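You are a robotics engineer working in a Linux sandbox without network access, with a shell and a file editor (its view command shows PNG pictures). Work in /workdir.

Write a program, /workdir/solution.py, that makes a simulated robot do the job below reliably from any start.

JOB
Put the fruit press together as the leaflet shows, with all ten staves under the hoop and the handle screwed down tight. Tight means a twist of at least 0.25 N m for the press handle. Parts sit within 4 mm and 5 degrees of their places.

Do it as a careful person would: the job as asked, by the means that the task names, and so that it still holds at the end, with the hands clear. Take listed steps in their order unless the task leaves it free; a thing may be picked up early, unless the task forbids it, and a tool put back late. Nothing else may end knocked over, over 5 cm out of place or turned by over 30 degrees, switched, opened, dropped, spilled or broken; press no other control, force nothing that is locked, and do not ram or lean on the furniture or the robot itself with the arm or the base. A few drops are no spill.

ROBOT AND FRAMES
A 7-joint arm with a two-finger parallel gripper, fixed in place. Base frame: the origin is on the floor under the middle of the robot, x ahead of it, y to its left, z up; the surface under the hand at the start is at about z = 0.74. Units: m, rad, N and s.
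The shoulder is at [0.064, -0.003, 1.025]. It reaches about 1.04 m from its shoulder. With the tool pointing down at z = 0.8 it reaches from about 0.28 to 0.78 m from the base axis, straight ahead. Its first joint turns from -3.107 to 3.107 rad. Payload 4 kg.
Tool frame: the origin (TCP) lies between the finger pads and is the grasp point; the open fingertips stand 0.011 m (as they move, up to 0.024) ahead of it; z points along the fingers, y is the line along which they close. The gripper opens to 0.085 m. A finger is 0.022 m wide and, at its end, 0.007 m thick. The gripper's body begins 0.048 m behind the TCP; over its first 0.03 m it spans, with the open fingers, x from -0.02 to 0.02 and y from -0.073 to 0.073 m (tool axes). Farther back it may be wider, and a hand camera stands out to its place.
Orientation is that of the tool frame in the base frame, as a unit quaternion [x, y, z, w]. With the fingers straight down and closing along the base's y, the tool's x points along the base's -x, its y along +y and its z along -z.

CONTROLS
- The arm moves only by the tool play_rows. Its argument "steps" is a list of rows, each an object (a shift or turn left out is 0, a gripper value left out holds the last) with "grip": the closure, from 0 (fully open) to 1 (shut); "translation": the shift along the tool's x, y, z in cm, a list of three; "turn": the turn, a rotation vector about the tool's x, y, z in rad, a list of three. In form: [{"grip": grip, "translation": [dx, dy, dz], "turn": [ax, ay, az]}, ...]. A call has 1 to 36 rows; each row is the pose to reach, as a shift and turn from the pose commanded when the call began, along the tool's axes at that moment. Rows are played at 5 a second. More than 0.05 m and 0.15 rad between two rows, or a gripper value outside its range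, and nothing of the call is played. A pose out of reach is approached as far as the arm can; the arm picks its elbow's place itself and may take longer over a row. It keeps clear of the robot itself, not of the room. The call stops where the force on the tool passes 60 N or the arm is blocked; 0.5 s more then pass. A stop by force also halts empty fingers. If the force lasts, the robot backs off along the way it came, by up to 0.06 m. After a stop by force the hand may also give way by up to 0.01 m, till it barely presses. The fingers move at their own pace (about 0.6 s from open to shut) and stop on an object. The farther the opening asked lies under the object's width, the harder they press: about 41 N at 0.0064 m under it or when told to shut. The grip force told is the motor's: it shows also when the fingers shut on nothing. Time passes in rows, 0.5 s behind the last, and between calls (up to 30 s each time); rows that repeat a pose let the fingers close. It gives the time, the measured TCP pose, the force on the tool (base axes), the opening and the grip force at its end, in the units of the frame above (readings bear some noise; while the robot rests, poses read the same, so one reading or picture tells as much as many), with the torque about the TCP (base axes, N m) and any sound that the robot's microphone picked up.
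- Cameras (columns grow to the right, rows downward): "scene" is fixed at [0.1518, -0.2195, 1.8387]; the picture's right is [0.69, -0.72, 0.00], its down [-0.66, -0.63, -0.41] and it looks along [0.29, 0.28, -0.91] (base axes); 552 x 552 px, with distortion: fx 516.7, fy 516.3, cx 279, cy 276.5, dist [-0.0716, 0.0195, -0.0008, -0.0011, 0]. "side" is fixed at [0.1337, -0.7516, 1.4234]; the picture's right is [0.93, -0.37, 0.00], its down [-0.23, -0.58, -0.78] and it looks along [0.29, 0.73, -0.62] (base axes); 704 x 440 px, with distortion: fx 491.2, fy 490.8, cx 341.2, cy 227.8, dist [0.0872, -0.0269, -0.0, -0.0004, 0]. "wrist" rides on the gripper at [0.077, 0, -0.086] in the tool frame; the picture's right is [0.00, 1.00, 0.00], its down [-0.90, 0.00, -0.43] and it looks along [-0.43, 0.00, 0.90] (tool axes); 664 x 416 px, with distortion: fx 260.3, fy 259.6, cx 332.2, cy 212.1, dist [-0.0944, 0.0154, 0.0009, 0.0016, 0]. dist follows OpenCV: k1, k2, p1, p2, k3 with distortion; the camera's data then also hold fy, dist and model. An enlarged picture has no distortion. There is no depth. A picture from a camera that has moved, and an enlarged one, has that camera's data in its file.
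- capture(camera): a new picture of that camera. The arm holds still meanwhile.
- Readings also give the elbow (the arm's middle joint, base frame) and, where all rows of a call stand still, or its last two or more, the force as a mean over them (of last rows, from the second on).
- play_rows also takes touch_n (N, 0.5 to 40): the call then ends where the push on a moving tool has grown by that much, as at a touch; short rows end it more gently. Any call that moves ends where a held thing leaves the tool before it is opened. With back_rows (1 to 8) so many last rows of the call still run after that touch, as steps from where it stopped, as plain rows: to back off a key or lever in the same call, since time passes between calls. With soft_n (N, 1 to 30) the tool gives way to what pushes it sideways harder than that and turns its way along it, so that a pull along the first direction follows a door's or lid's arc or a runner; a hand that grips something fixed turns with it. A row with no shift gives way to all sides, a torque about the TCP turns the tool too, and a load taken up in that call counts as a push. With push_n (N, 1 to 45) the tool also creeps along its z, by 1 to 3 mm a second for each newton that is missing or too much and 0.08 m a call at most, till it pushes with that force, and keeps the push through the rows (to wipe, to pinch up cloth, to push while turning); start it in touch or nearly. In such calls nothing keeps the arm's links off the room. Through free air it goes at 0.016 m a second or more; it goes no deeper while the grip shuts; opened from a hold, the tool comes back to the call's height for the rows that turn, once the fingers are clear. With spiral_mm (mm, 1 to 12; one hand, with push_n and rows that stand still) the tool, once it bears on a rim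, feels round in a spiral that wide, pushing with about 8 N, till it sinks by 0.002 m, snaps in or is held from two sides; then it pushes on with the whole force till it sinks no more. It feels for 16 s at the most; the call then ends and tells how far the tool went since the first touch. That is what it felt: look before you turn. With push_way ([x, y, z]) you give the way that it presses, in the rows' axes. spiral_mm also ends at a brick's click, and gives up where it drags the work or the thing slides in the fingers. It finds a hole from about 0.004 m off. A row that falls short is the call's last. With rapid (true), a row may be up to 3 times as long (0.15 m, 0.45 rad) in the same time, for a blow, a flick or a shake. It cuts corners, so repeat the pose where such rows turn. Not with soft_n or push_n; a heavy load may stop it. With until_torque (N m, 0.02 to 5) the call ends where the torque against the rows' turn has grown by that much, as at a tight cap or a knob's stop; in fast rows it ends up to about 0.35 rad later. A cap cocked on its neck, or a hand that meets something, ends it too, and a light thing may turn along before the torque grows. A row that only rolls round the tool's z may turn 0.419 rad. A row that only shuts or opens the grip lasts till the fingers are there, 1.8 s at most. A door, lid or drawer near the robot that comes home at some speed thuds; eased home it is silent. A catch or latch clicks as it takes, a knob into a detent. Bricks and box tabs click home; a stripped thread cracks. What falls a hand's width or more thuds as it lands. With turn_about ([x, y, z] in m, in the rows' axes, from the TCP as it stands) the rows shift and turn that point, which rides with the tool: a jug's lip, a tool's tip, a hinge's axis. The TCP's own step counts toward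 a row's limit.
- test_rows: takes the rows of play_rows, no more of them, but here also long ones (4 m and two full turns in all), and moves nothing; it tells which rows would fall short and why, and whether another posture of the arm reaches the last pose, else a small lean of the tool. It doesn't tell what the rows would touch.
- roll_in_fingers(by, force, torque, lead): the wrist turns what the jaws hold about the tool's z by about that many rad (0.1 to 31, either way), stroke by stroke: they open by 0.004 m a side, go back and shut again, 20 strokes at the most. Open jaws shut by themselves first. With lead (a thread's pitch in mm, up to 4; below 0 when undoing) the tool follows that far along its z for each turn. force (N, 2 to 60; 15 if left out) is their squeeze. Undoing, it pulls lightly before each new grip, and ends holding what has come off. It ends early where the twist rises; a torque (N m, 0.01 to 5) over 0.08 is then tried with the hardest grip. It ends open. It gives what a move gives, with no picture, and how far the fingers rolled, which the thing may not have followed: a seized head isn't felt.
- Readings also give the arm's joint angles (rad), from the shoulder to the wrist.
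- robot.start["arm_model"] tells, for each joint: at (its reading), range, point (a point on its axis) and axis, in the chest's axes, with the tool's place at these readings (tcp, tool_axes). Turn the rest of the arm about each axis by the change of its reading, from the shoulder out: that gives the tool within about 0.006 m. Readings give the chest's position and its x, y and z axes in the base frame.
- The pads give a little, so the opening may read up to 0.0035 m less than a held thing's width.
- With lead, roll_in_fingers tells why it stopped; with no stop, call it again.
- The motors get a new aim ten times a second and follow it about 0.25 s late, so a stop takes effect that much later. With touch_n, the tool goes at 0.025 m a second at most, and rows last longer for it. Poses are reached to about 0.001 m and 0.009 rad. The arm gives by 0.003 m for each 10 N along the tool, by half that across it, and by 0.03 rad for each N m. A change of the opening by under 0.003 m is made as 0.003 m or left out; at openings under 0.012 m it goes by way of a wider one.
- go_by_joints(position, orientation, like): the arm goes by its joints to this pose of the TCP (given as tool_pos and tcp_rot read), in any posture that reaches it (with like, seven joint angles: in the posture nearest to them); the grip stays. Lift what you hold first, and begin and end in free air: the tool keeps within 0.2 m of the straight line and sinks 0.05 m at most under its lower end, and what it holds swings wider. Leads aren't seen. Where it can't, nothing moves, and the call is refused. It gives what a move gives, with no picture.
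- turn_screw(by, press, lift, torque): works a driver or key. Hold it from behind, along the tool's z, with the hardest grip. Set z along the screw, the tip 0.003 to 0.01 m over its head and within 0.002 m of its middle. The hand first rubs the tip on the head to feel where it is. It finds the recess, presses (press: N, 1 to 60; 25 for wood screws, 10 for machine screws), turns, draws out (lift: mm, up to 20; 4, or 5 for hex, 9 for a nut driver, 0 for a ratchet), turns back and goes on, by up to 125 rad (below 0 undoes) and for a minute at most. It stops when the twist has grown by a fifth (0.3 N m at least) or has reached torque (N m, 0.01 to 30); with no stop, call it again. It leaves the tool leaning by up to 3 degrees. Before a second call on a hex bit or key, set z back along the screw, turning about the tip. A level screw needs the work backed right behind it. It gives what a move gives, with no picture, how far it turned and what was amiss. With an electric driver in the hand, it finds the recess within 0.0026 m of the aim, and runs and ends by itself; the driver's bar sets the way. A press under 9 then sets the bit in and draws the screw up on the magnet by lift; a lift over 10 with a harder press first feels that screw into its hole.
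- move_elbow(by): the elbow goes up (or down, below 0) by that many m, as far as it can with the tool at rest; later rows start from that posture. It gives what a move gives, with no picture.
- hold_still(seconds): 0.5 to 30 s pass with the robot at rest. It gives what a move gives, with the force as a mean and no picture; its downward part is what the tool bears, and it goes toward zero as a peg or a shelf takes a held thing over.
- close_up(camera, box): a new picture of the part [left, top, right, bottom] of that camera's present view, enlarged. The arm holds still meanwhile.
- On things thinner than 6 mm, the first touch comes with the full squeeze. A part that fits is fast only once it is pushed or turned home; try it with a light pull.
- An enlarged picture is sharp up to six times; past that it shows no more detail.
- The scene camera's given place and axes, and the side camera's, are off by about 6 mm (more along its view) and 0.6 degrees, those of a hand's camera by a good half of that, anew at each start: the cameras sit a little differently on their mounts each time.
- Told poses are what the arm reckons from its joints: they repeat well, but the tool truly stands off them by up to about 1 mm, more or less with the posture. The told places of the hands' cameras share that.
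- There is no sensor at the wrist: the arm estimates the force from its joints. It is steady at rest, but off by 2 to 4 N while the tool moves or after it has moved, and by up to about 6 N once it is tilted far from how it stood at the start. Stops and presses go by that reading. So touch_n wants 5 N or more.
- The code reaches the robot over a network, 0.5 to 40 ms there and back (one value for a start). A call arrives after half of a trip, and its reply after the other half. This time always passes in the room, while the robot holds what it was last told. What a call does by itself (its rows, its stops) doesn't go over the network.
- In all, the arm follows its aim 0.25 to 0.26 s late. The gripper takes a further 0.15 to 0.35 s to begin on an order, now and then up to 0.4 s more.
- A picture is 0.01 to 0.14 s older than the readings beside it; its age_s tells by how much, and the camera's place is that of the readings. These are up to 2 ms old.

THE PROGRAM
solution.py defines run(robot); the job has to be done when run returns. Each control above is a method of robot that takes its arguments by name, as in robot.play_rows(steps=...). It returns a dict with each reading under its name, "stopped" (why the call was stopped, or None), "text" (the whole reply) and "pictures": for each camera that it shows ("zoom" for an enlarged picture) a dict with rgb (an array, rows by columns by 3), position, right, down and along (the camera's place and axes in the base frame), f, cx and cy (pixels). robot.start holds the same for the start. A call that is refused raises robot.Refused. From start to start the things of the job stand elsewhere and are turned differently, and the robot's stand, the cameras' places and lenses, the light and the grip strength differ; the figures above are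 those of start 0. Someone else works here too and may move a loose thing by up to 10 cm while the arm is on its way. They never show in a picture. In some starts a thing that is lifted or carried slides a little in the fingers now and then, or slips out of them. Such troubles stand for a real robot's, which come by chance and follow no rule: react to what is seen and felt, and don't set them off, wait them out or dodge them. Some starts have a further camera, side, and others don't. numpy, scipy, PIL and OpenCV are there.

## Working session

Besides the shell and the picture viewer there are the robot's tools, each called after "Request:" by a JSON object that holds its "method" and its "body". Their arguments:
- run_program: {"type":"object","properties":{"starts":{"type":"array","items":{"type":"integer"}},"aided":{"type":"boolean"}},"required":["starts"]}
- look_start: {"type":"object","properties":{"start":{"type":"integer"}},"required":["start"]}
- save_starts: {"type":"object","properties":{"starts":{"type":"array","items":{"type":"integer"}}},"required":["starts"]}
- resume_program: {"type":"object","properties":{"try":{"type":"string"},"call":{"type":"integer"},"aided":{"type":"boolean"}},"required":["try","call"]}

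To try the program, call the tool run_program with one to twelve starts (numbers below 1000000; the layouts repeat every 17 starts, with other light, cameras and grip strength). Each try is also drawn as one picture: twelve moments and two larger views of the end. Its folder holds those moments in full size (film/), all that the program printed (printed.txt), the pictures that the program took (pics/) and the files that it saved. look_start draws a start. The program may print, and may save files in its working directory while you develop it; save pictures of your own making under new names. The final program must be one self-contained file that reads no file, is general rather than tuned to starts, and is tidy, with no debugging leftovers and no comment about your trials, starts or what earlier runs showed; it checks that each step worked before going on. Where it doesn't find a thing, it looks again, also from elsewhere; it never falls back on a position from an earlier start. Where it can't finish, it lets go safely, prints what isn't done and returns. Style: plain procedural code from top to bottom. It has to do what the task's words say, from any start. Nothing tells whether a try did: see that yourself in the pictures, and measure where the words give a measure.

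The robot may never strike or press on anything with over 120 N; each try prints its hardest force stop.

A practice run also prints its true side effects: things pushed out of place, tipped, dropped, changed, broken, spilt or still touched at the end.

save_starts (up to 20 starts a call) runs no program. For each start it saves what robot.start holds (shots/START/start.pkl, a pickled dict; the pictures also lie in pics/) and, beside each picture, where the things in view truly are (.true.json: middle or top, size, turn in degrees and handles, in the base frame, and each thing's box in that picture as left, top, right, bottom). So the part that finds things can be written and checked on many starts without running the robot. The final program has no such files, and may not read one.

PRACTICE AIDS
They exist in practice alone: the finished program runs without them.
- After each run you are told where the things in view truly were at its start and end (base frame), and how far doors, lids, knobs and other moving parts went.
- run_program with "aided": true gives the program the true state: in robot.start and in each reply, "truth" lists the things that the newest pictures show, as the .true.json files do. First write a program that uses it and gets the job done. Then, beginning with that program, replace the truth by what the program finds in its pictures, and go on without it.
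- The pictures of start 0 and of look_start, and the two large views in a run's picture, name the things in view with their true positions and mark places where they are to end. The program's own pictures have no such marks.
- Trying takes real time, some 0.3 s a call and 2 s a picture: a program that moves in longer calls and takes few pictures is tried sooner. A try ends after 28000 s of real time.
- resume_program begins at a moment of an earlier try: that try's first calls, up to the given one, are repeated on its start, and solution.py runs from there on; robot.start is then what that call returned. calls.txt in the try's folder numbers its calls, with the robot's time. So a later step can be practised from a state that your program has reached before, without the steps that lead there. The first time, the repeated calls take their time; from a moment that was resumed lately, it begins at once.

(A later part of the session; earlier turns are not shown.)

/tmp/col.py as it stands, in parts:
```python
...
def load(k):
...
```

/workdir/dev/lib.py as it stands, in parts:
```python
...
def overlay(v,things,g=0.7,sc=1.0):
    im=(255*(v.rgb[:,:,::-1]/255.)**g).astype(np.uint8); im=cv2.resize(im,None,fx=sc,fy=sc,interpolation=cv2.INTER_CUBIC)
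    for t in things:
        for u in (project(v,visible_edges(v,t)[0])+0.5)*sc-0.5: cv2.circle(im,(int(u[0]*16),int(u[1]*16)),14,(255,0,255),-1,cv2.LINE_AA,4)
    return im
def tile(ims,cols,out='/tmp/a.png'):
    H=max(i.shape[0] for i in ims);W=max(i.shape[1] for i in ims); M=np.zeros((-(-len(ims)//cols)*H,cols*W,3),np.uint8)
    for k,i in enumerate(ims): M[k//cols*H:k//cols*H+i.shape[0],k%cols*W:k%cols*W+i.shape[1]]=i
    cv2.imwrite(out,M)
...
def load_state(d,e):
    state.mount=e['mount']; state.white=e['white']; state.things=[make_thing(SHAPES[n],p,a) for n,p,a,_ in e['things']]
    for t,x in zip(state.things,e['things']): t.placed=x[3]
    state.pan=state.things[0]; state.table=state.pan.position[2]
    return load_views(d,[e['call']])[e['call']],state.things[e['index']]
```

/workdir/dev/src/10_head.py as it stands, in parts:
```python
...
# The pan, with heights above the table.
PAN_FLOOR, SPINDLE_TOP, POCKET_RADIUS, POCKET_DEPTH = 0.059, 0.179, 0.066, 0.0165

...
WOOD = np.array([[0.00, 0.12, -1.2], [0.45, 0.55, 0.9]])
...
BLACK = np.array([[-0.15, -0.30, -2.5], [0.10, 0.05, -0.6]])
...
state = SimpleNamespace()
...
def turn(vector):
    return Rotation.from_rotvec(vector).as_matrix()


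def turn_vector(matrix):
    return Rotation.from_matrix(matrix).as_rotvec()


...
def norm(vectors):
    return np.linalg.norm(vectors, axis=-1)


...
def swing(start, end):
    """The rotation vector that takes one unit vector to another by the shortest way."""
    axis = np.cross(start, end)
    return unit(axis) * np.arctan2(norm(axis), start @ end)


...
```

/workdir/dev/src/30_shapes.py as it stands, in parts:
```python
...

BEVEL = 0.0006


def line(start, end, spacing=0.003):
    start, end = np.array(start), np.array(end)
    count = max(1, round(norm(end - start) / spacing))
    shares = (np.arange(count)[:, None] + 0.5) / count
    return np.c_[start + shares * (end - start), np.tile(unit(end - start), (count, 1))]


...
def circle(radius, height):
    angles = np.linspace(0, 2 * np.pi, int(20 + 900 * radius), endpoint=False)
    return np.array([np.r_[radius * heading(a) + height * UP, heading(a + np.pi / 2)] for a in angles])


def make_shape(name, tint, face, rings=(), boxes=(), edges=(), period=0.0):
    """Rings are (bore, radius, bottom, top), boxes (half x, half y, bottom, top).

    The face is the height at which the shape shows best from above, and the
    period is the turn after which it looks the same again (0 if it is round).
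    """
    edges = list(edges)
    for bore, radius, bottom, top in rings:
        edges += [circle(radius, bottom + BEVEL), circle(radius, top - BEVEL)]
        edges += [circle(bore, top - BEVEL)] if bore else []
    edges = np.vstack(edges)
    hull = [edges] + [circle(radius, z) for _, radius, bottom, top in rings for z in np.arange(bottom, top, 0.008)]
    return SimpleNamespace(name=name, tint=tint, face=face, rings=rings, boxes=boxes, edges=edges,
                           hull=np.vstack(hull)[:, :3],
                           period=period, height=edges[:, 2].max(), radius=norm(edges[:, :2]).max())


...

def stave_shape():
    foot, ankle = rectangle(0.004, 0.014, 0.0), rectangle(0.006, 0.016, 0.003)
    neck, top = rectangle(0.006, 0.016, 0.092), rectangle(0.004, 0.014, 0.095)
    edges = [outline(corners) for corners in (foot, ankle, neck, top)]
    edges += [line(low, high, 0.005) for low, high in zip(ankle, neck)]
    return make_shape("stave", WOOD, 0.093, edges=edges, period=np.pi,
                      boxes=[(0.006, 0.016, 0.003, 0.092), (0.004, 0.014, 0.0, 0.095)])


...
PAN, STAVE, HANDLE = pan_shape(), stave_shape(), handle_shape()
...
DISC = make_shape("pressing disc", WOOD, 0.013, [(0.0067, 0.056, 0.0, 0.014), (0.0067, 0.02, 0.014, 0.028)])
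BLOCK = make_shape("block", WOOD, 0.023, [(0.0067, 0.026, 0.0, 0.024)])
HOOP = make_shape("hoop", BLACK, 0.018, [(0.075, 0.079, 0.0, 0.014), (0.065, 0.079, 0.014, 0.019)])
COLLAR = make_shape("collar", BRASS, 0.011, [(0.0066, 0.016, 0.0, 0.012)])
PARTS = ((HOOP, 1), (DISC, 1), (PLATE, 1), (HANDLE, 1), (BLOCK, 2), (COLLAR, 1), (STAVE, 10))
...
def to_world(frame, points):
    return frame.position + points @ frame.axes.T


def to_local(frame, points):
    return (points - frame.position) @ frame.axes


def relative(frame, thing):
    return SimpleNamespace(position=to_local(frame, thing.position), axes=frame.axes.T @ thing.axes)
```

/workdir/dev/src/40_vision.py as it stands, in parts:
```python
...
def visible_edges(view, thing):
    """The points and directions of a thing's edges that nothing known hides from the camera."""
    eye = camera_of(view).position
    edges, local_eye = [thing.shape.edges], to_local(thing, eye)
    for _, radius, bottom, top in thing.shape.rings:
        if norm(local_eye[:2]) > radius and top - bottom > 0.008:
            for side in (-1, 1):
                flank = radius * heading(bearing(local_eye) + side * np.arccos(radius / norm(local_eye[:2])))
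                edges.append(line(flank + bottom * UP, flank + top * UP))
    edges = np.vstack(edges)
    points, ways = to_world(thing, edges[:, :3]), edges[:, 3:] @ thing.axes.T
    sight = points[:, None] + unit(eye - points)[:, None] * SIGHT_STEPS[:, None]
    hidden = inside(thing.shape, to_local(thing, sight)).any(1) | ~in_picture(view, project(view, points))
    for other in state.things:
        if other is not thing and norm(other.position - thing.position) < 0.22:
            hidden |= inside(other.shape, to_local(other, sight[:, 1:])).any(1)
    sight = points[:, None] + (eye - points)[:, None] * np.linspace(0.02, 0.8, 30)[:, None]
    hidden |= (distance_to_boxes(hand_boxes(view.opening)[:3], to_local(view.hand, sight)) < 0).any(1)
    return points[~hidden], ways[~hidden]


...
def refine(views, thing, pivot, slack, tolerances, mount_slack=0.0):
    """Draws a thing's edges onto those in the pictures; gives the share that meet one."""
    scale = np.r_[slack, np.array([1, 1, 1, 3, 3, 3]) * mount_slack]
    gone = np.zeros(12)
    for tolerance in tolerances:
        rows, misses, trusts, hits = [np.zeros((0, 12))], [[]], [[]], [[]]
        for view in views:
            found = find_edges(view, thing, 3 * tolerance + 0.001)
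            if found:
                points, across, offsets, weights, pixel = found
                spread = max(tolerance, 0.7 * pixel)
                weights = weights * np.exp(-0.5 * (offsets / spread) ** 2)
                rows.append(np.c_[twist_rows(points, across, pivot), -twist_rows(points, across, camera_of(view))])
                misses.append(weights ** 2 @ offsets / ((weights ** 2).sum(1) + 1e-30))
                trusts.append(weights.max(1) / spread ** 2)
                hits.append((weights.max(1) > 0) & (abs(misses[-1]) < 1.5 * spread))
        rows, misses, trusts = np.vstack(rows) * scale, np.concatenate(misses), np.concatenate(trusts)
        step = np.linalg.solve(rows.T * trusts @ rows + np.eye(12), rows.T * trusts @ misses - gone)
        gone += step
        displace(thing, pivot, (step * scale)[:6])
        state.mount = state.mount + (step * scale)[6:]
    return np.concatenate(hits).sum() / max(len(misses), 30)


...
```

View /tmp/a.png

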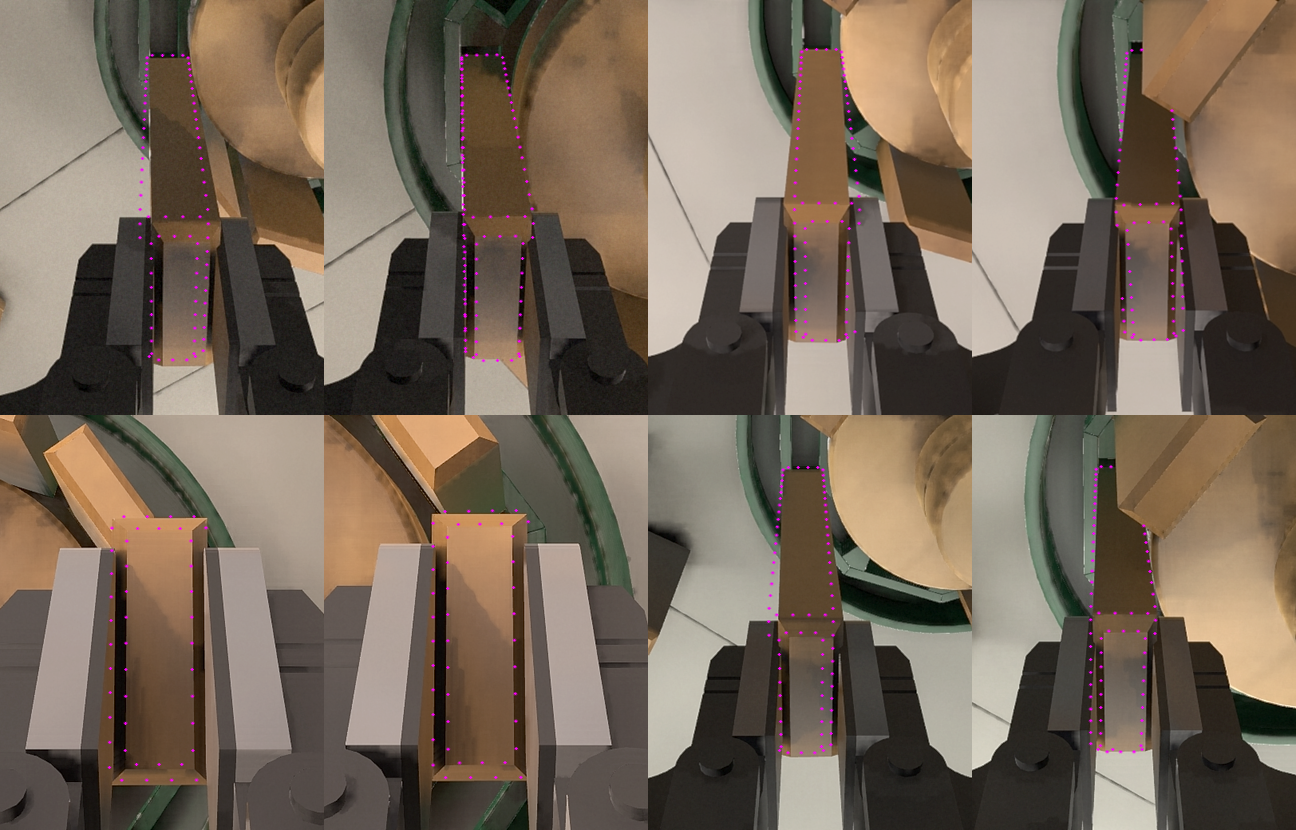

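```bash
cd /workdir/dev; python3 - <<'E'
s=open('src/40_vision.py').read()
s=s.replace("np.linspace(0.02, 0.8, 30)","np.linspace(0.0, 0.8, 40)").replace("to_local(view.hand, sight)) < 0).any(1)","to_local(view.hand, sight)) < 0.001).any(1)")
s=s.replace('''    """Draws a thing's edges onto those in the pictures; gives the share that meet one."""''','''    """Draws a thing's edges onto those in the pictures; gives the share that meet one."""''')
open('src/40_vision.py','w').write(s)
s=open('src/30_shapes.py').read()
s=s.replace("count = max(1, round(norm(end - start) / spacing))","count = max(6, round(norm(end - start) / spacing))")
open('src/30_shapes.py','w').write(s)
E
sed -i 's/0.066, 0.0165/0.066, 0.016/' src/10_head.py
cat > held.py <<'E'
exec(open('/workdir/dev/lib.py').read())
import sys
def cases(dirs,names):
    for d in dirs:
        S=pickle.load(open(d+'/states.pkl','rb')); g=None
        for e in S:
            if e['tag']=='pick': g=None
            if e['tag']=='held' and e['things'][e['index']][0] in names:
                v,t=load_state(d,e); first=g is None
                if first:
                    g=relative(state,t); 
                    if t.shape is STAVE:
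                        i=np.argmax(abs(g.axes[1,:2])); top=g.position+g.axes[:,2]*0.087
                        R=turn(swing(g.axes[:,i]*np.sign(g.axes[1,i]),np.array([0,1.,0]))); g.axes=R@g.axes; top[1]=0; g.position=top-g.axes[:,2]*0.087
                    elif t.shape is not HOOP: g.position[1]=0
                t.position=to_world(state,g.position); t.axes=state.axes@g.axes
                yield d,e,v,t,first
def tw(t,p0,a0,pivot):
    return np.r_[(t.position-p0)@pivot.axes*1000,turn_vector(t.axes@a0.T)@pivot.axes*1000]
E
cat > /tmp/t11.py <<'E'
exec(open('/workdir/dev/held.py').read())
for name in ('stave','drain plate','pressing disc','block','hoop','collar'):
  for k in (0,13,24,26,27):
    R=[];Q=[]
    for d,e,v,t,first in cases([f'/workdir/runs/011_start{k}'],[name]):
        pivot=SimpleNamespace(position=to_world(state,np.array([0,0,0.018])),axes=state.axes); p0,a0=t.position.copy(),t.axes.copy()
        q=refine([v],t,pivot,np.array([0.002,0.0005,0.002,0.004,0.03,0.004]),[0.001,0.0007,0.0005,0.0004,0.0003])
        R.append(tw(t,p0,a0,pivot)); Q.append(q)
    if R: print(name,k,len(R),np.mean(R,0).round(1),np.std(R,0).round(1),'q',round(min(Q),2))
E
python3 /tmp/t11.py
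```

```text
stave 0 16 [ 0.5  0.2 -0.9 -4.2 -0.8  0.3] [0.4 0.4 0.7 5.2 1.4 1. ] q 0.9
stave 13 17 [ 0.7  0.5 -1.4  2.6 -2.1  0.1] [0.6 0.5 0.3 7.  1.9 1.1] q 0.62
stave 24 24 [ 0.4  0.4 -0.6 -0.7 -2.1  0.6] [0.7 0.5 1.1 6.2 4.9 1.1] q 0.62
stave 26 22 [ 0.6  0.1 -0.9 -0.  -0.1 -0.6] [0.5 0.7 0.3 7.9 3.4 1.1] q 0.64
stave 27 22 [ 0.8  0.3 -0.9  5.   4.   0.5] [1.  0.6 0.6 4.3 7.8 1.6] q 0.63
drain plate 0 2 [ 0.5 -0.7 -0.6 -0.3 -2.6 -0.2] [0.1 0.  0.1 0.2 0.7 0.1] q 0.88
drain plate 13 2 [ 0.4  0.7 -0.7 -0.8 -3.4 -0.4] [0.2 0.1 0.  0.3 1.  0.2] q 0.91
drain plate 24 2 [ 0.9 -0.7 -1.4 -0.8 -2.8 -0.5] [0.1 0.2 0.2 0.2 0.7 0.1] q 0.88
drain plate 26 2 [ 0.7  0.9 -0.9 -3.5  0.7 -1.9] [0.1 0.  0.2 0.6 1.4 0.4] q 0.93
drain plate 27 2 [ 0.7  1.5 -0.2 -0.9  3.3 -0.4] [0.  0.1 0.  0.  0.2 0. ] q 0.84
pressing disc 0 2 [  0.6   0.1  -0.3  -1.6 -15.2  -0. ] [0.4 0.  0.5 0.5 2.7 0. ] q 0.61
pressing disc 13 2 [ 1.5  1.2 -0.6  0.4  4.9  0.2] [0.2 0.3 0.  0.7 0.3 0.4] q 0.85
pressing disc 24 2 [ -0.2   0.5  -1.2   1.  -12.3  -0. ] [0.2 0.2 0.1 0.3 0.3 0. ] q 0.82
pressing disc 26 2 [  0.3  -0.5  -0.9  -0.1 -11.7  -0. ] [0.2 0.1 0.1 0.  1.  0. ] q 0.82
pressing disc 27 2 [ -0.2   1.2  -1.1   0.4 -10.8   0. ] [0.1 0.1 0.3 0.6 0.4 0. ] q 0.83
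block 0 4 [ -1.6  -0.2   0.8   1.1 -17.    0. ] [0.3 0.1 0.4 0.7 1.9 0. ] q 0.9
block 13 4 [ -0.4   1.    0.9  -0.1 -26.   -0. ] [0.1 0.  0.1 0.3 4.  0. ] q 0.86
block 24 4 [-1.7  0.4  3.1  0.5 12.3 -0. ] [2.3 0.2 2.2 0.2 6.8 0.1] q 0.61
block 26 4 [ -0.7  -0.2   1.4   0.  -23.6   0. ] [0.4 0.1 0.2 0.8 2.8 0. ] q 0.91
block 27 4 [-0.3  1.   1.7 -0.6 -9.7  0. ] [0.3 0.1 0.3 1.4 2.5 0.1] q 0.73
hoop 24 2 [ -0.5  -0.7  -0.6  -1.3 -13.1  -0.2] [0.1 0.1 0.8 0.5 7.9 0.2] q 0.6
hoop 26 2 [ 1.2 -0.6 -0.9  5.6  6.5  0.3] [0.  0.1 0.1 0.4 1.2 0. ] q 0.75
hoop 27 2 [ 0.1  0.1 -1.2 -1.7  2.5 -0. ] [0.  0.  0.1 0.6 0.3 0. ] q 0.86
collar 24 2 [ -2.2   0.6   0.9  -0.  -23.6  -0.1] [0.  0.  0.1 0.1 0.4 0. ] q 0.98
collar 26 2 [ -0.7  -0.6   1.   -0.  -11.5   0. ] [0.  0.1 0.2 0.1 0.4 0. ] q 0.97
collar 27 2 [ 0.4  0.6  0.1 -0.6 17.9  0. ] [0.2 0.  0.1 0.2 5.5 0. ] q 0.7
```

```bash
cd /workdir/dev; cat > /tmp/t12.py <<'E'
exec(open('/workdir/dev/held.py').read())
ims=[]
for name,k in (('block',0),('block',24),('collar',24),('collar',27),('pressing disc',26),('drain plate',27),('hoop',24),('hoop',27),('pressing disc',13)):
    d,e,v,t,first=next(cases([f'/workdir/runs/011_start{k}'],[name]))
    ims.append(cv2.resize(overlay(v,[t],0.8),None,fx=0.72,fy=0.72,interpolation=cv2.INTER_AREA))
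tile(ims,3)
E
python3 /tmp/t12.py
```

```text
(no output)
```

View /tmp/a.png

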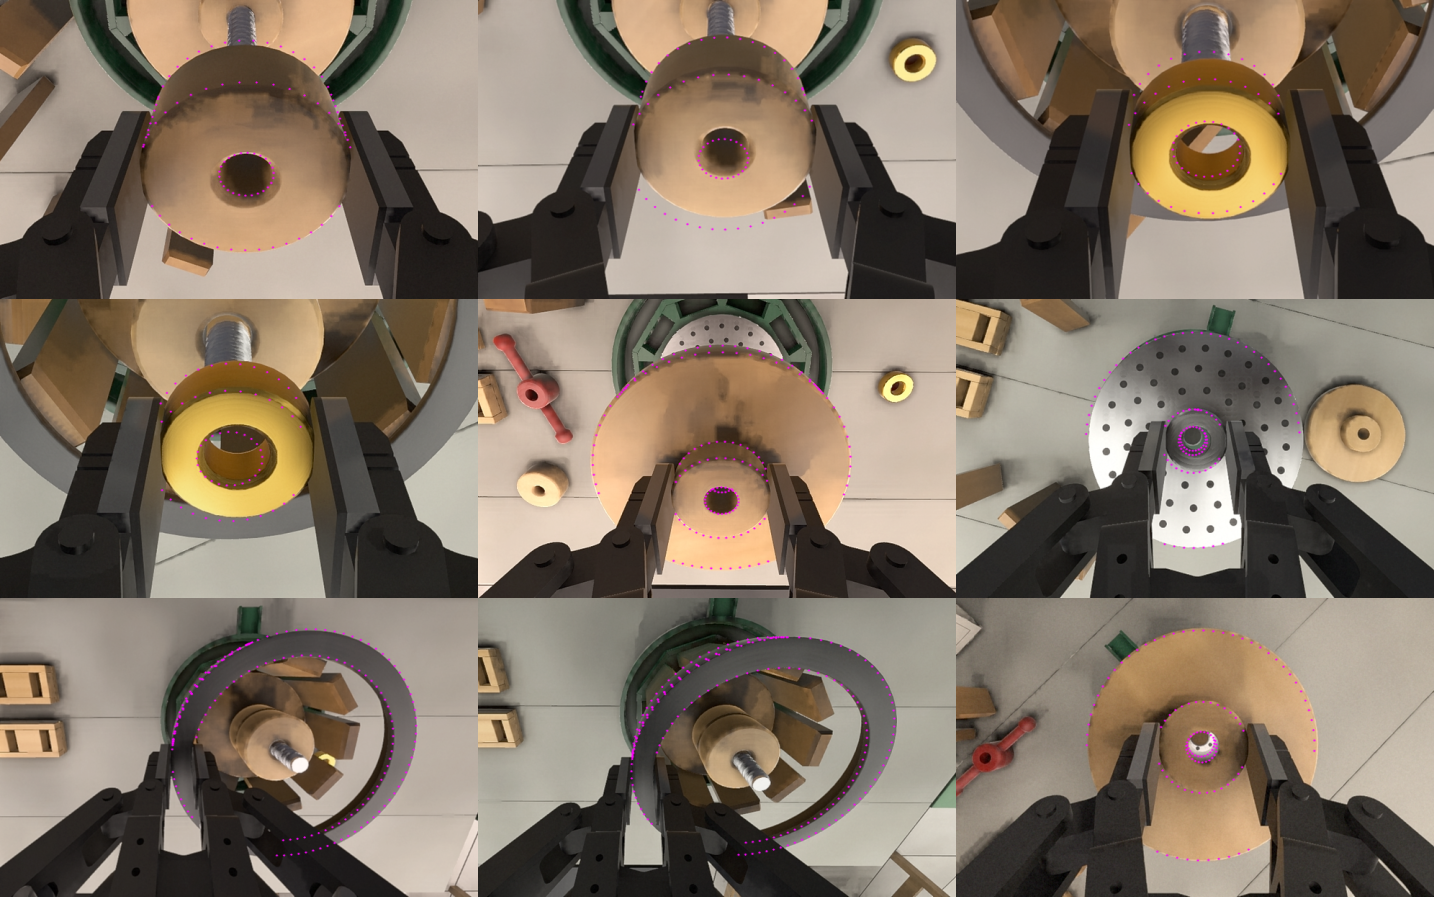

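```bash
cd /workdir/dev; python3 - <<'E'
s=open('src/30_shapes.py').read()
a=s.index("def make_shape"); b=s.index("def stave_shape")
s=s[:a]+'''def make_shape(name, tint, face, rings=(), boxes=(), edges=(), period=0.0, bevel=0.001, countersink=0.0):
    """Rings are (bore, radius, bottom, top), boxes (half x, half y, bottom, top).

    The face is the height at which the shape shows best from above, and the
    period is the turn after which it looks the same again (0 if it is round).
    """
    edges, hull = list(edges), []
    for k, (_, radius, bottom, top) in enumerate(rings):
        edges += [circle(radius, bottom if k else bevel), circle(radius, top - bevel)]
        hull += [circle(radius, height) for height in np.arange(top, bottom, -0.008)]
    height = max(solid[3] for solid in (*rings, *boxes))
    if rings and rings[-1][0]:
        edges += [circle(rings[-1][0] + countersink, height), circle(rings[0][0], countersink)]
    hull = np.vstack(edges + hull)[:, :3]
    return SimpleNamespace(name=name, tint=tint, face=face, rings=rings, boxes=boxes, edges=np.vstack(edges),
                           hull=hull, period=period, bevel=bevel, height=height, radius=norm(hull[:, :2]).max())


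def inside(shape, points):
    x, y, z = np.moveaxis(points, -1, 0)
    off_axis, within = np.hypot(x, y), np.zeros(x.shape, bool)
    for bore, radius, bottom, top in shape.rings:
        within |= (off_axis >= bore) & (off_axis < radius) & (z > max(bottom, shape.bevel)) & (z < top - shape.bevel)
    for half_x, half_y, bottom, top in shape.boxes:
        within |= (abs(x) < half_x) & (abs(y) < half_y) & (z > bottom) & (z < top)
    return within


'''+s[b:]
s=s.replace("BEVEL = 0.0006\n\n\n","")
s=s.replace("[(0.0067, 0.026, 0.0, 0.024)])","[(0.0067, 0.026, 0.0, 0.024)], bevel=0.0015, countersink=0.0019)")
s=s.replace("[(0.0066, 0.016, 0.0, 0.012)])","[(0.0066, 0.016, 0.0, 0.012)], countersink=0.0014)")
open('src/30_shapes.py','w').write(s)
E
cat > /tmp/t13.py <<'E'
exec(open('/workdir/dev/held.py').read())
def test(name,shape):
    R=[];Q=[]
    for k in (0,13,24,26,27):
      for d,e,v,t,first in cases([f'/workdir/runs/011_start{k}'],[name]):
        if name=='block' and k==24: continue
        t.shape=shape
        pivot=SimpleNamespace(position=to_world(state,np.array([0,0,0.018])),axes=state.axes); p0,a0=t.position.copy(),t.axes.copy()
        q=refine([v],t,pivot,np.array([0.002,0.0005,0.002,0.004,0.03,0.004]),[0.001,0.001,0.0007,0.0005,0.0004,0.0003])
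        R.append(tw(t,p0,a0,pivot)[[0,2,4]]); Q.append(q)
    return np.mean(R,0).round(1),np.std(R,0).round(1),np.mean(Q).round(2)
for b in (0.001,0.0015,0.002):
    print('block',b,*test('block',make_shape("block", WOOD, 0.023, [(0.0067, 0.026, 0.0, 0.024)], bevel=b, countersink=0.0019)))
    print('collar',b,*test('collar',make_shape("collar", WOOD, 0.023, [(0.0066, 0.016, 0.0, 0.012)], bevel=b, countersink=0.0014)))
    print('disc',b,*test('pressing disc',make_shape("pressing disc", WOOD, 0.013, [(0.0067, 0.056, 0.0, 0.014), (0.0067, 0.02, 0.014, 0.028)], bevel=b)))
for b in (0.0003,0.001):
    print('plate',b,*test('drain plate',make_shape("pressing disc", WOOD, 0.013,[(0.0067, 0.056, 0.0, 0.004), (0.0067, 0.015, 0.004, 0.018)], bevel=b)))
    print('hoop',b,*test('hoop',make_shape("hoop", BLACK, 0.018, [(0.075, 0.079, 0.0, 0.014), (0.065, 0.079, 0.014, 0.019)], bevel=b)))
E
python3 /tmp/t13.py
```

```text
block 0.001 [ 0.2 -0.2 10.3] [0.7 0.5 6. ] 0.9
collar 0.001 [-0.2 -0.3 -2.6] [0.9 0.2 4.7] 0.98
disc 0.001 [  0.6  -1.  -16.7] [0.9 0.2 9.4] 0.86
block 0.0015 [ 0.5 -0.8  2.3] [0.7 0.5 3.3] 0.95
collar 0.0015 [ 0.4 -1.1 -2.3] [0.8 0.3 3.4] 0.96
disc 0.0015 [  0.6  -1.3 -20.5] [ 0.9  0.2 10.8] 0.85
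block 0.002 [ 0.7 -1.3  2.5] [0.7 0.5 3.4] 0.94
collar 0.002 [ 0.7 -1.6 -7.1] [0.6 0.6 3.9] 0.81
disc 0.002 [  0.7  -1.6 -25.2] [ 0.9  0.2 12.8] 0.83
plate 0.0003 [ 0.5 -0.6 -1.4] [0.2 0.4 2.5] 0.91
hoop 0.0003 [ 0.4 -0.6 -2.2] [1.  0.4 8. ] 0.74
plate 0.001 [ 0.8 -1.2 -2.2] [0.2 0.4 2.4] 0.91
hoop 0.001 [ 0.4 -0.9 -2.5] [0.8 0.6 6.4] 0.7
```

```bash
cd /workdir/dev && ls -la . src && cat build.py && cat src/10_head.py src/20_motion.py
```

```text
.:
total 54252
drwxr-xr-x 3 agent agent     4096 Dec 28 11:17 .
drwxr-xr-x 7 agent agent     4096 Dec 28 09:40 ..
-rw-r--r-- 1 agent agent      775 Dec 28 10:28 begin.py
-rw-r--r-- 1 agent agent      486 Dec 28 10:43 build.py
-rw-r--r-- 1 agent agent      284 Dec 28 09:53 cal5.pkl
-rw-r--r-- 1 agent agent      462 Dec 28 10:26 cmp.py
-rwxr-xr-x 1 agent agent      151 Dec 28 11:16 d.sh
-rw-r--r-- 1 agent agent      964 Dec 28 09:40 e1.py
-rw-r--r-- 1 agent agent     1988 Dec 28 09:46 e2.py
-rw-r--r-- 1 agent agent      605 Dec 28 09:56 e3.py
-rw-r--r-- 1 agent agent      632 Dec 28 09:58 e4.py
-rw-r--r-- 1 agent agent     1264 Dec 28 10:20 e5.py
-rw-r--r-- 1 agent agent      718 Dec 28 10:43 e6.py
-rw-r--r-- 1 agent agent     3575 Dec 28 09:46 explib.py
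-rw-r--r-- 1 agent agent     2832 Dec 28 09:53 fit0.py
-rw-r--r-- 1 agent agent     1441 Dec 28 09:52 hand.py
-rw-r--r-- 1 agent agent      980 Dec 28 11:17 held.py
-rw-r--r-- 1 agent agent     1440 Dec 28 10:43 hook.py
-rw-r--r-- 1 agent agent     2479 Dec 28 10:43 lib.py
-rw-r--r-- 1 agent agent 55404937 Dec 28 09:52 log5.pkl
-rw-r--r-- 1 agent agent     1499 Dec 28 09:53 m1.py
-rw-r--r-- 1 agent agent      522 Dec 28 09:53 m2.py
-rw-r--r-- 1 agent agent     2058 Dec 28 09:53 m3.py
-rw-r--r-- 1 agent agent      609 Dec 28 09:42 mont.py
drwxr-xr-x 2 agent agent     4096 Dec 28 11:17 src
-rw-r--r-- 1 agent agent    43294 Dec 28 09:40 truth.pkl

src:
total 68
drwxr-xr-x 2 agent agent  4096 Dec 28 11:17 .
drwxr-xr-x 3 agent agent  4096 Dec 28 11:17 ..
-rw-r--r-- 1 agent agent  2546 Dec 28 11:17 10_head.py
-rw-r--r-- 1 agent agent  5967 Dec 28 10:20 20_motion.py
-rw-r--r-- 1 agent agent  6138 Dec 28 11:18 30_shapes.py
-rw-r--r-- 1 agent agent  8295 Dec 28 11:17 40_vision.py
-rw-r--r-- 1 agent agent 10323 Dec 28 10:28 50_survey.py
-rw-r--r-- 1 agent agent  5929 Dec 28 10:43 60_plan.py
-rw-r--r-- 1 agent agent  6061 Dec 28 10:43 70_act.py
import sys,glob,re
# build.py [final | extra files...]
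s=''.join(open(f).read() for f in sorted(glob.glob('/workdir/dev/src/*.py')))
if sys.argv[1:]==['final']:
    s=''.join(l for l in s.splitlines(True) if not l.lstrip().startswith(('dbg(','dbg_state(')))
    s=s.rstrip()+'\n'
else:
    s+=''.join(open(f).read() for f in sys.argv[1:])+open('/workdir/dev/hook.py').read()
open('/workdir/solution.py','w').write(s); compile(s,'solution.py','exec'); print(len(s.splitlines()),'lines')
"""Puts the fruit press together, guided by the camera on the hand.

Order, as on the leaflet: drain plate, pressing disc, two blocks, ten staves,
hoop, collar, handle. Lengths are in metres and angles in radians.
"""
from itertools import combinations
from types import SimpleNamespace

import cv2
import numpy as np
from scipy.ndimage import maximum_filter1d
from scipy.spatial import cKDTree
from scipy.spatial.transform import Rotation

UP = np.array([0.0, 0.0, 1.0])

# The arm and the hand.
SHOULDER = np.array([0.06, 0.0, 1.025])
UPPER_ARM, FOREARM, WRIST_TO_TCP = 0.4208, 0.3144, 0.3096
REACH_MIN, REACH_MAX = 0.255, 0.726
FULL_OPENING = 0.085
PALM = 0.048
FAST, SLOW = 0.04, 0.012

# The pan, with heights above the table.
PAN_FLOOR, SPINDLE_TOP, POCKET_RADIUS, POCKET_DEPTH = 0.059, 0.179, 0.066, 0.016

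# Colours as log(red / green), log(green / blue) and log(green) against the table's: least and most.
WOOD = np.array([[0.00, 0.12, -1.2], [0.45, 0.55, 0.9]])
BRASS = np.array([[-0.05, 0.42, -1.4], [0.40, 1.60, 0.9]])
RED = np.array([[0.50, -0.30, -2.5], [2.50, 0.50, 0.3]])
GREEN = np.array([[-2.0, -0.05, -2.5], [-0.20, 0.80, 0.2]])
BLACK = np.array([[-0.15, -0.30, -2.5], [0.10, 0.05, -0.6]])
STEEL = np.array([[-0.12, -0.30, -0.9], [0.05, -0.03, 1.2]])

state = SimpleNamespace()


class Trouble(Exception):
    """A step did not go as it should."""


# ---------------------------------------------------------------- geometry

def wrap(angle, period=2 * np.pi):
    return (angle + period / 2) % period - period / 2


def turn(vector):
    return Rotation.from_rotvec(vector).as_matrix()


def turn_vector(matrix):
    return Rotation.from_matrix(matrix).as_rotvec()


def heading(angle):
    return np.array([np.cos(angle), np.sin(angle), 0.0])


def bearing(vector):
    return np.arctan2(vector[1], vector[0])


def norm(vectors):
    return np.linalg.norm(vectors, axis=-1)


def unit(vectors):
    return vectors / np.maximum(norm(vectors), 1e-12)[..., None]


def swing(start, end):
    """The rotation vector that takes one unit vector to another by the shortest way."""
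    axis = np.cross(start, end)
    return unit(axis) * np.arctan2(norm(axis), start @ end)


def hand_axes(yaw, pitch=0.0):
    """Fingers down, camera towards yaw; a positive pitch points the fingers that way too."""
    axes = np.column_stack([heading(yaw), -heading(yaw + np.pi / 2), -UP])
    return axes @ turn([0.0, pitch, 0.0])


def yaw_and_lean(axes):
    lean = swing(-UP, axes[:, 2])
    return bearing(turn(-lean) @ axes[:, 0]), lean


# ------------------------------------------------------------------ motion

def wrist_offset(position, axes):
    return position - WRIST_TO_TCP * axes[:, 2] - SHOULDER


def posture(position, axes):
    """The joint angles, near enough, that give this pose with the elbow up."""
    wrist = wrist_offset(position, axes)
    span = np.clip(norm(wrist), 0.12, UPPER_ARM + FOREARM - 1e-4)
    elbow = np.arccos((span ** 2 - UPPER_ARM ** 2 - FOREARM ** 2) / (2 * UPPER_ARM * FOREARM))
    shoulder = (np.arctan2(norm(wrist[:2]), wrist[2])
                - np.arctan2(FOREARM * np.sin(elbow), UPPER_ARM + FOREARM * np.cos(elbow)))
    local = (turn(UP * bearing(wrist)) @ turn([0.0, shoulder + elbow, 0.0])).T @ axes
    return np.array([bearing(wrist), shoulder, 0.0, elbow, -bearing(local[:, 2]),
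                     np.arccos(np.clip(local[2, 2], -1, 1)), np.arctan2(local[2, 1], local[2, 0])])


def reachable(position, axes):
    joints = posture(position, axes)
    return (REACH_MIN <= norm(wrist_offset(position, axes)) <= REACH_MAX
            and abs(joints[4]) < 1.3 and 0.25 < joints[5] < 1.98 and abs(joints[6]) < 2.8)


def lean_into_reach(position, axes, ahead=0.0):
    """Leans a pose, about a point ahead of the TCP, just as far as the arm needs."""
    pivot = position + ahead * axes[:, 2]
    for _ in range(200):
        wrist = wrist_offset(position, axes)
        if REACH_MIN <= norm(wrist) <= REACH_MAX:
            break
        way = np.cross(axes[:, 2], wrist)
        axes = turn(way / norm(way) * (0.004 if norm(wrist) > REACH_MAX else -0.004)) @ axes
        position = pivot - ahead * axes[:, 2]
    return position, axes


def note(reply):
    state.reply = reply
    state.position = np.array(reply["tool_pos"])
    state.axes = Rotation.from_quat(reply["tcp_rot"]).as_matrix()
    state.opening = reply["width"]
    if state.held:
        state.held.position = to_world(state, state.grip.position)
        state.held.axes = state.axes @ state.grip.axes
    return reply


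def leg(start, goal, step):
    """Poses along an arc round the shoulder, turning the way round that the last joint allows.

    Start and goal are (position, axes, angle of the last joint).
    """
    ends = []
    for position, axes, joint in (start, goal):
        yaw, lean = yaw_and_lean(axes)
        about, offset = bearing(wrist_offset(position, axes)) + joint, position - SHOULDER
        ends.append(np.r_[bearing(offset), norm(offset[:2]), offset[2], about + wrap(yaw - about), lean])
    change = ends[1] - ends[0]
    length = norm(change[:3] * [max(ends[0][1], ends[1][1]), 1, 1])
    count = int(max(length / step, np.hypot(change[3], norm(change[4:])) / 0.135)) + 1
    poses = [ends[0] + change * (k + 1) / count for k in range(count)]
    return [(SHOULDER + pose[1] * heading(pose[0]) + pose[2] * UP, turn(pose[4:]) @ hand_axes(pose[3]))
            for pose in poses]


def play(poses, opening=None, **options):
    """Plays poses as rows; False if the arm stopped before the last."""
    for first in range(0, len(poses), 20):
        rows = [{"translation": (100 * state.axes.T @ (position - state.position)).tolist(),
                 "turn": turn_vector(state.axes.T @ axes).tolist()}
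                for position, axes in poses[first:first + 20]]
        if opening is not None:
            rows[0]["grip"] = float(np.clip(1 - opening / FULL_OPENING, 0, 1))
        reply = note(state.robot.play_rows(steps=rows, **options))
        position, axes = poses[first + len(rows) - 1]
        if (reply["stopped"] or norm(position - state.position) > 0.012
                or norm(turn_vector(axes @ state.axes.T)) > 0.06):
            return False
    return True


def move(*stations, opening=None, ahead=0.0, **options):
    """Moves through stations (position, axes, length of a row); False if stopped on the way."""
    poses, last = [], (state.position, state.axes, state.reply["joint angles"][6])
    for position, axes, step in stations:
        position, axes = lean_into_reach(position, axes, ahead)
        goal = (position, axes, posture(position, axes)[6])
        poses += [lean_into_reach(*pose, ahead) for pose in leg(last, goal, step)]
        last = goal
    return play(poses, opening, **options)


def set_opening(opening):
    note(state.robot.play_rows(steps=[{"grip": float(np.clip(1 - opening / FULL_OPENING, 0, 1))}]))


def raise_elbow():
    """Brings the arm back to its plain posture if the elbow has wandered off to a side."""
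    if abs(state.reply["joint angles"][2]) < 1.2 or state.held or state.position[2] < state.table + 0.3:
        return
    try:
        note(state.robot.go_by_joints(position=state.position.tolist(),
                                      orientation=Rotation.from_matrix(state.axes).as_quat().tolist(),
                                      like=posture(state.position, state.axes).tolist()))
    except state.robot.Refused:
        pass


def rise(height, opening=None):
    """Goes straight up until the TCP is so high above the table."""
    lift = max(state.table + height - state.position[2], 0.0)
    if not move((state.position + lift * UP, state.axes, 0.025), opening=opening):
        raise Trouble("the hand was stopped on its way up")


def travel(position, axes, opening=None):
    """Goes to a pose by way of the free air above the press, and keeps back from the leaflet."""
    level = state.table + SPINDLE_TOP + (0.125 if state.held and state.held.shape is STAVE else 0.07)
    stations = []
    for end, end_axes in ((state.position, state.axes), (position, axes)):
        high = np.r_[end[:2], max(end[2], level)]
        back = max(norm((high - SHOULDER)[:2]) - 0.62, 0.0) * heading(bearing(high - SHOULDER))
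        stations.append([(end, end_axes, 0.025), (high, end_axes, FAST), (high - back, end_axes, FAST)])
    if not move(*stations[0][1:], *stations[1][::-1], opening=opening):
        raise Trouble("the arm was stopped on its way")
    raise_elbow()
```

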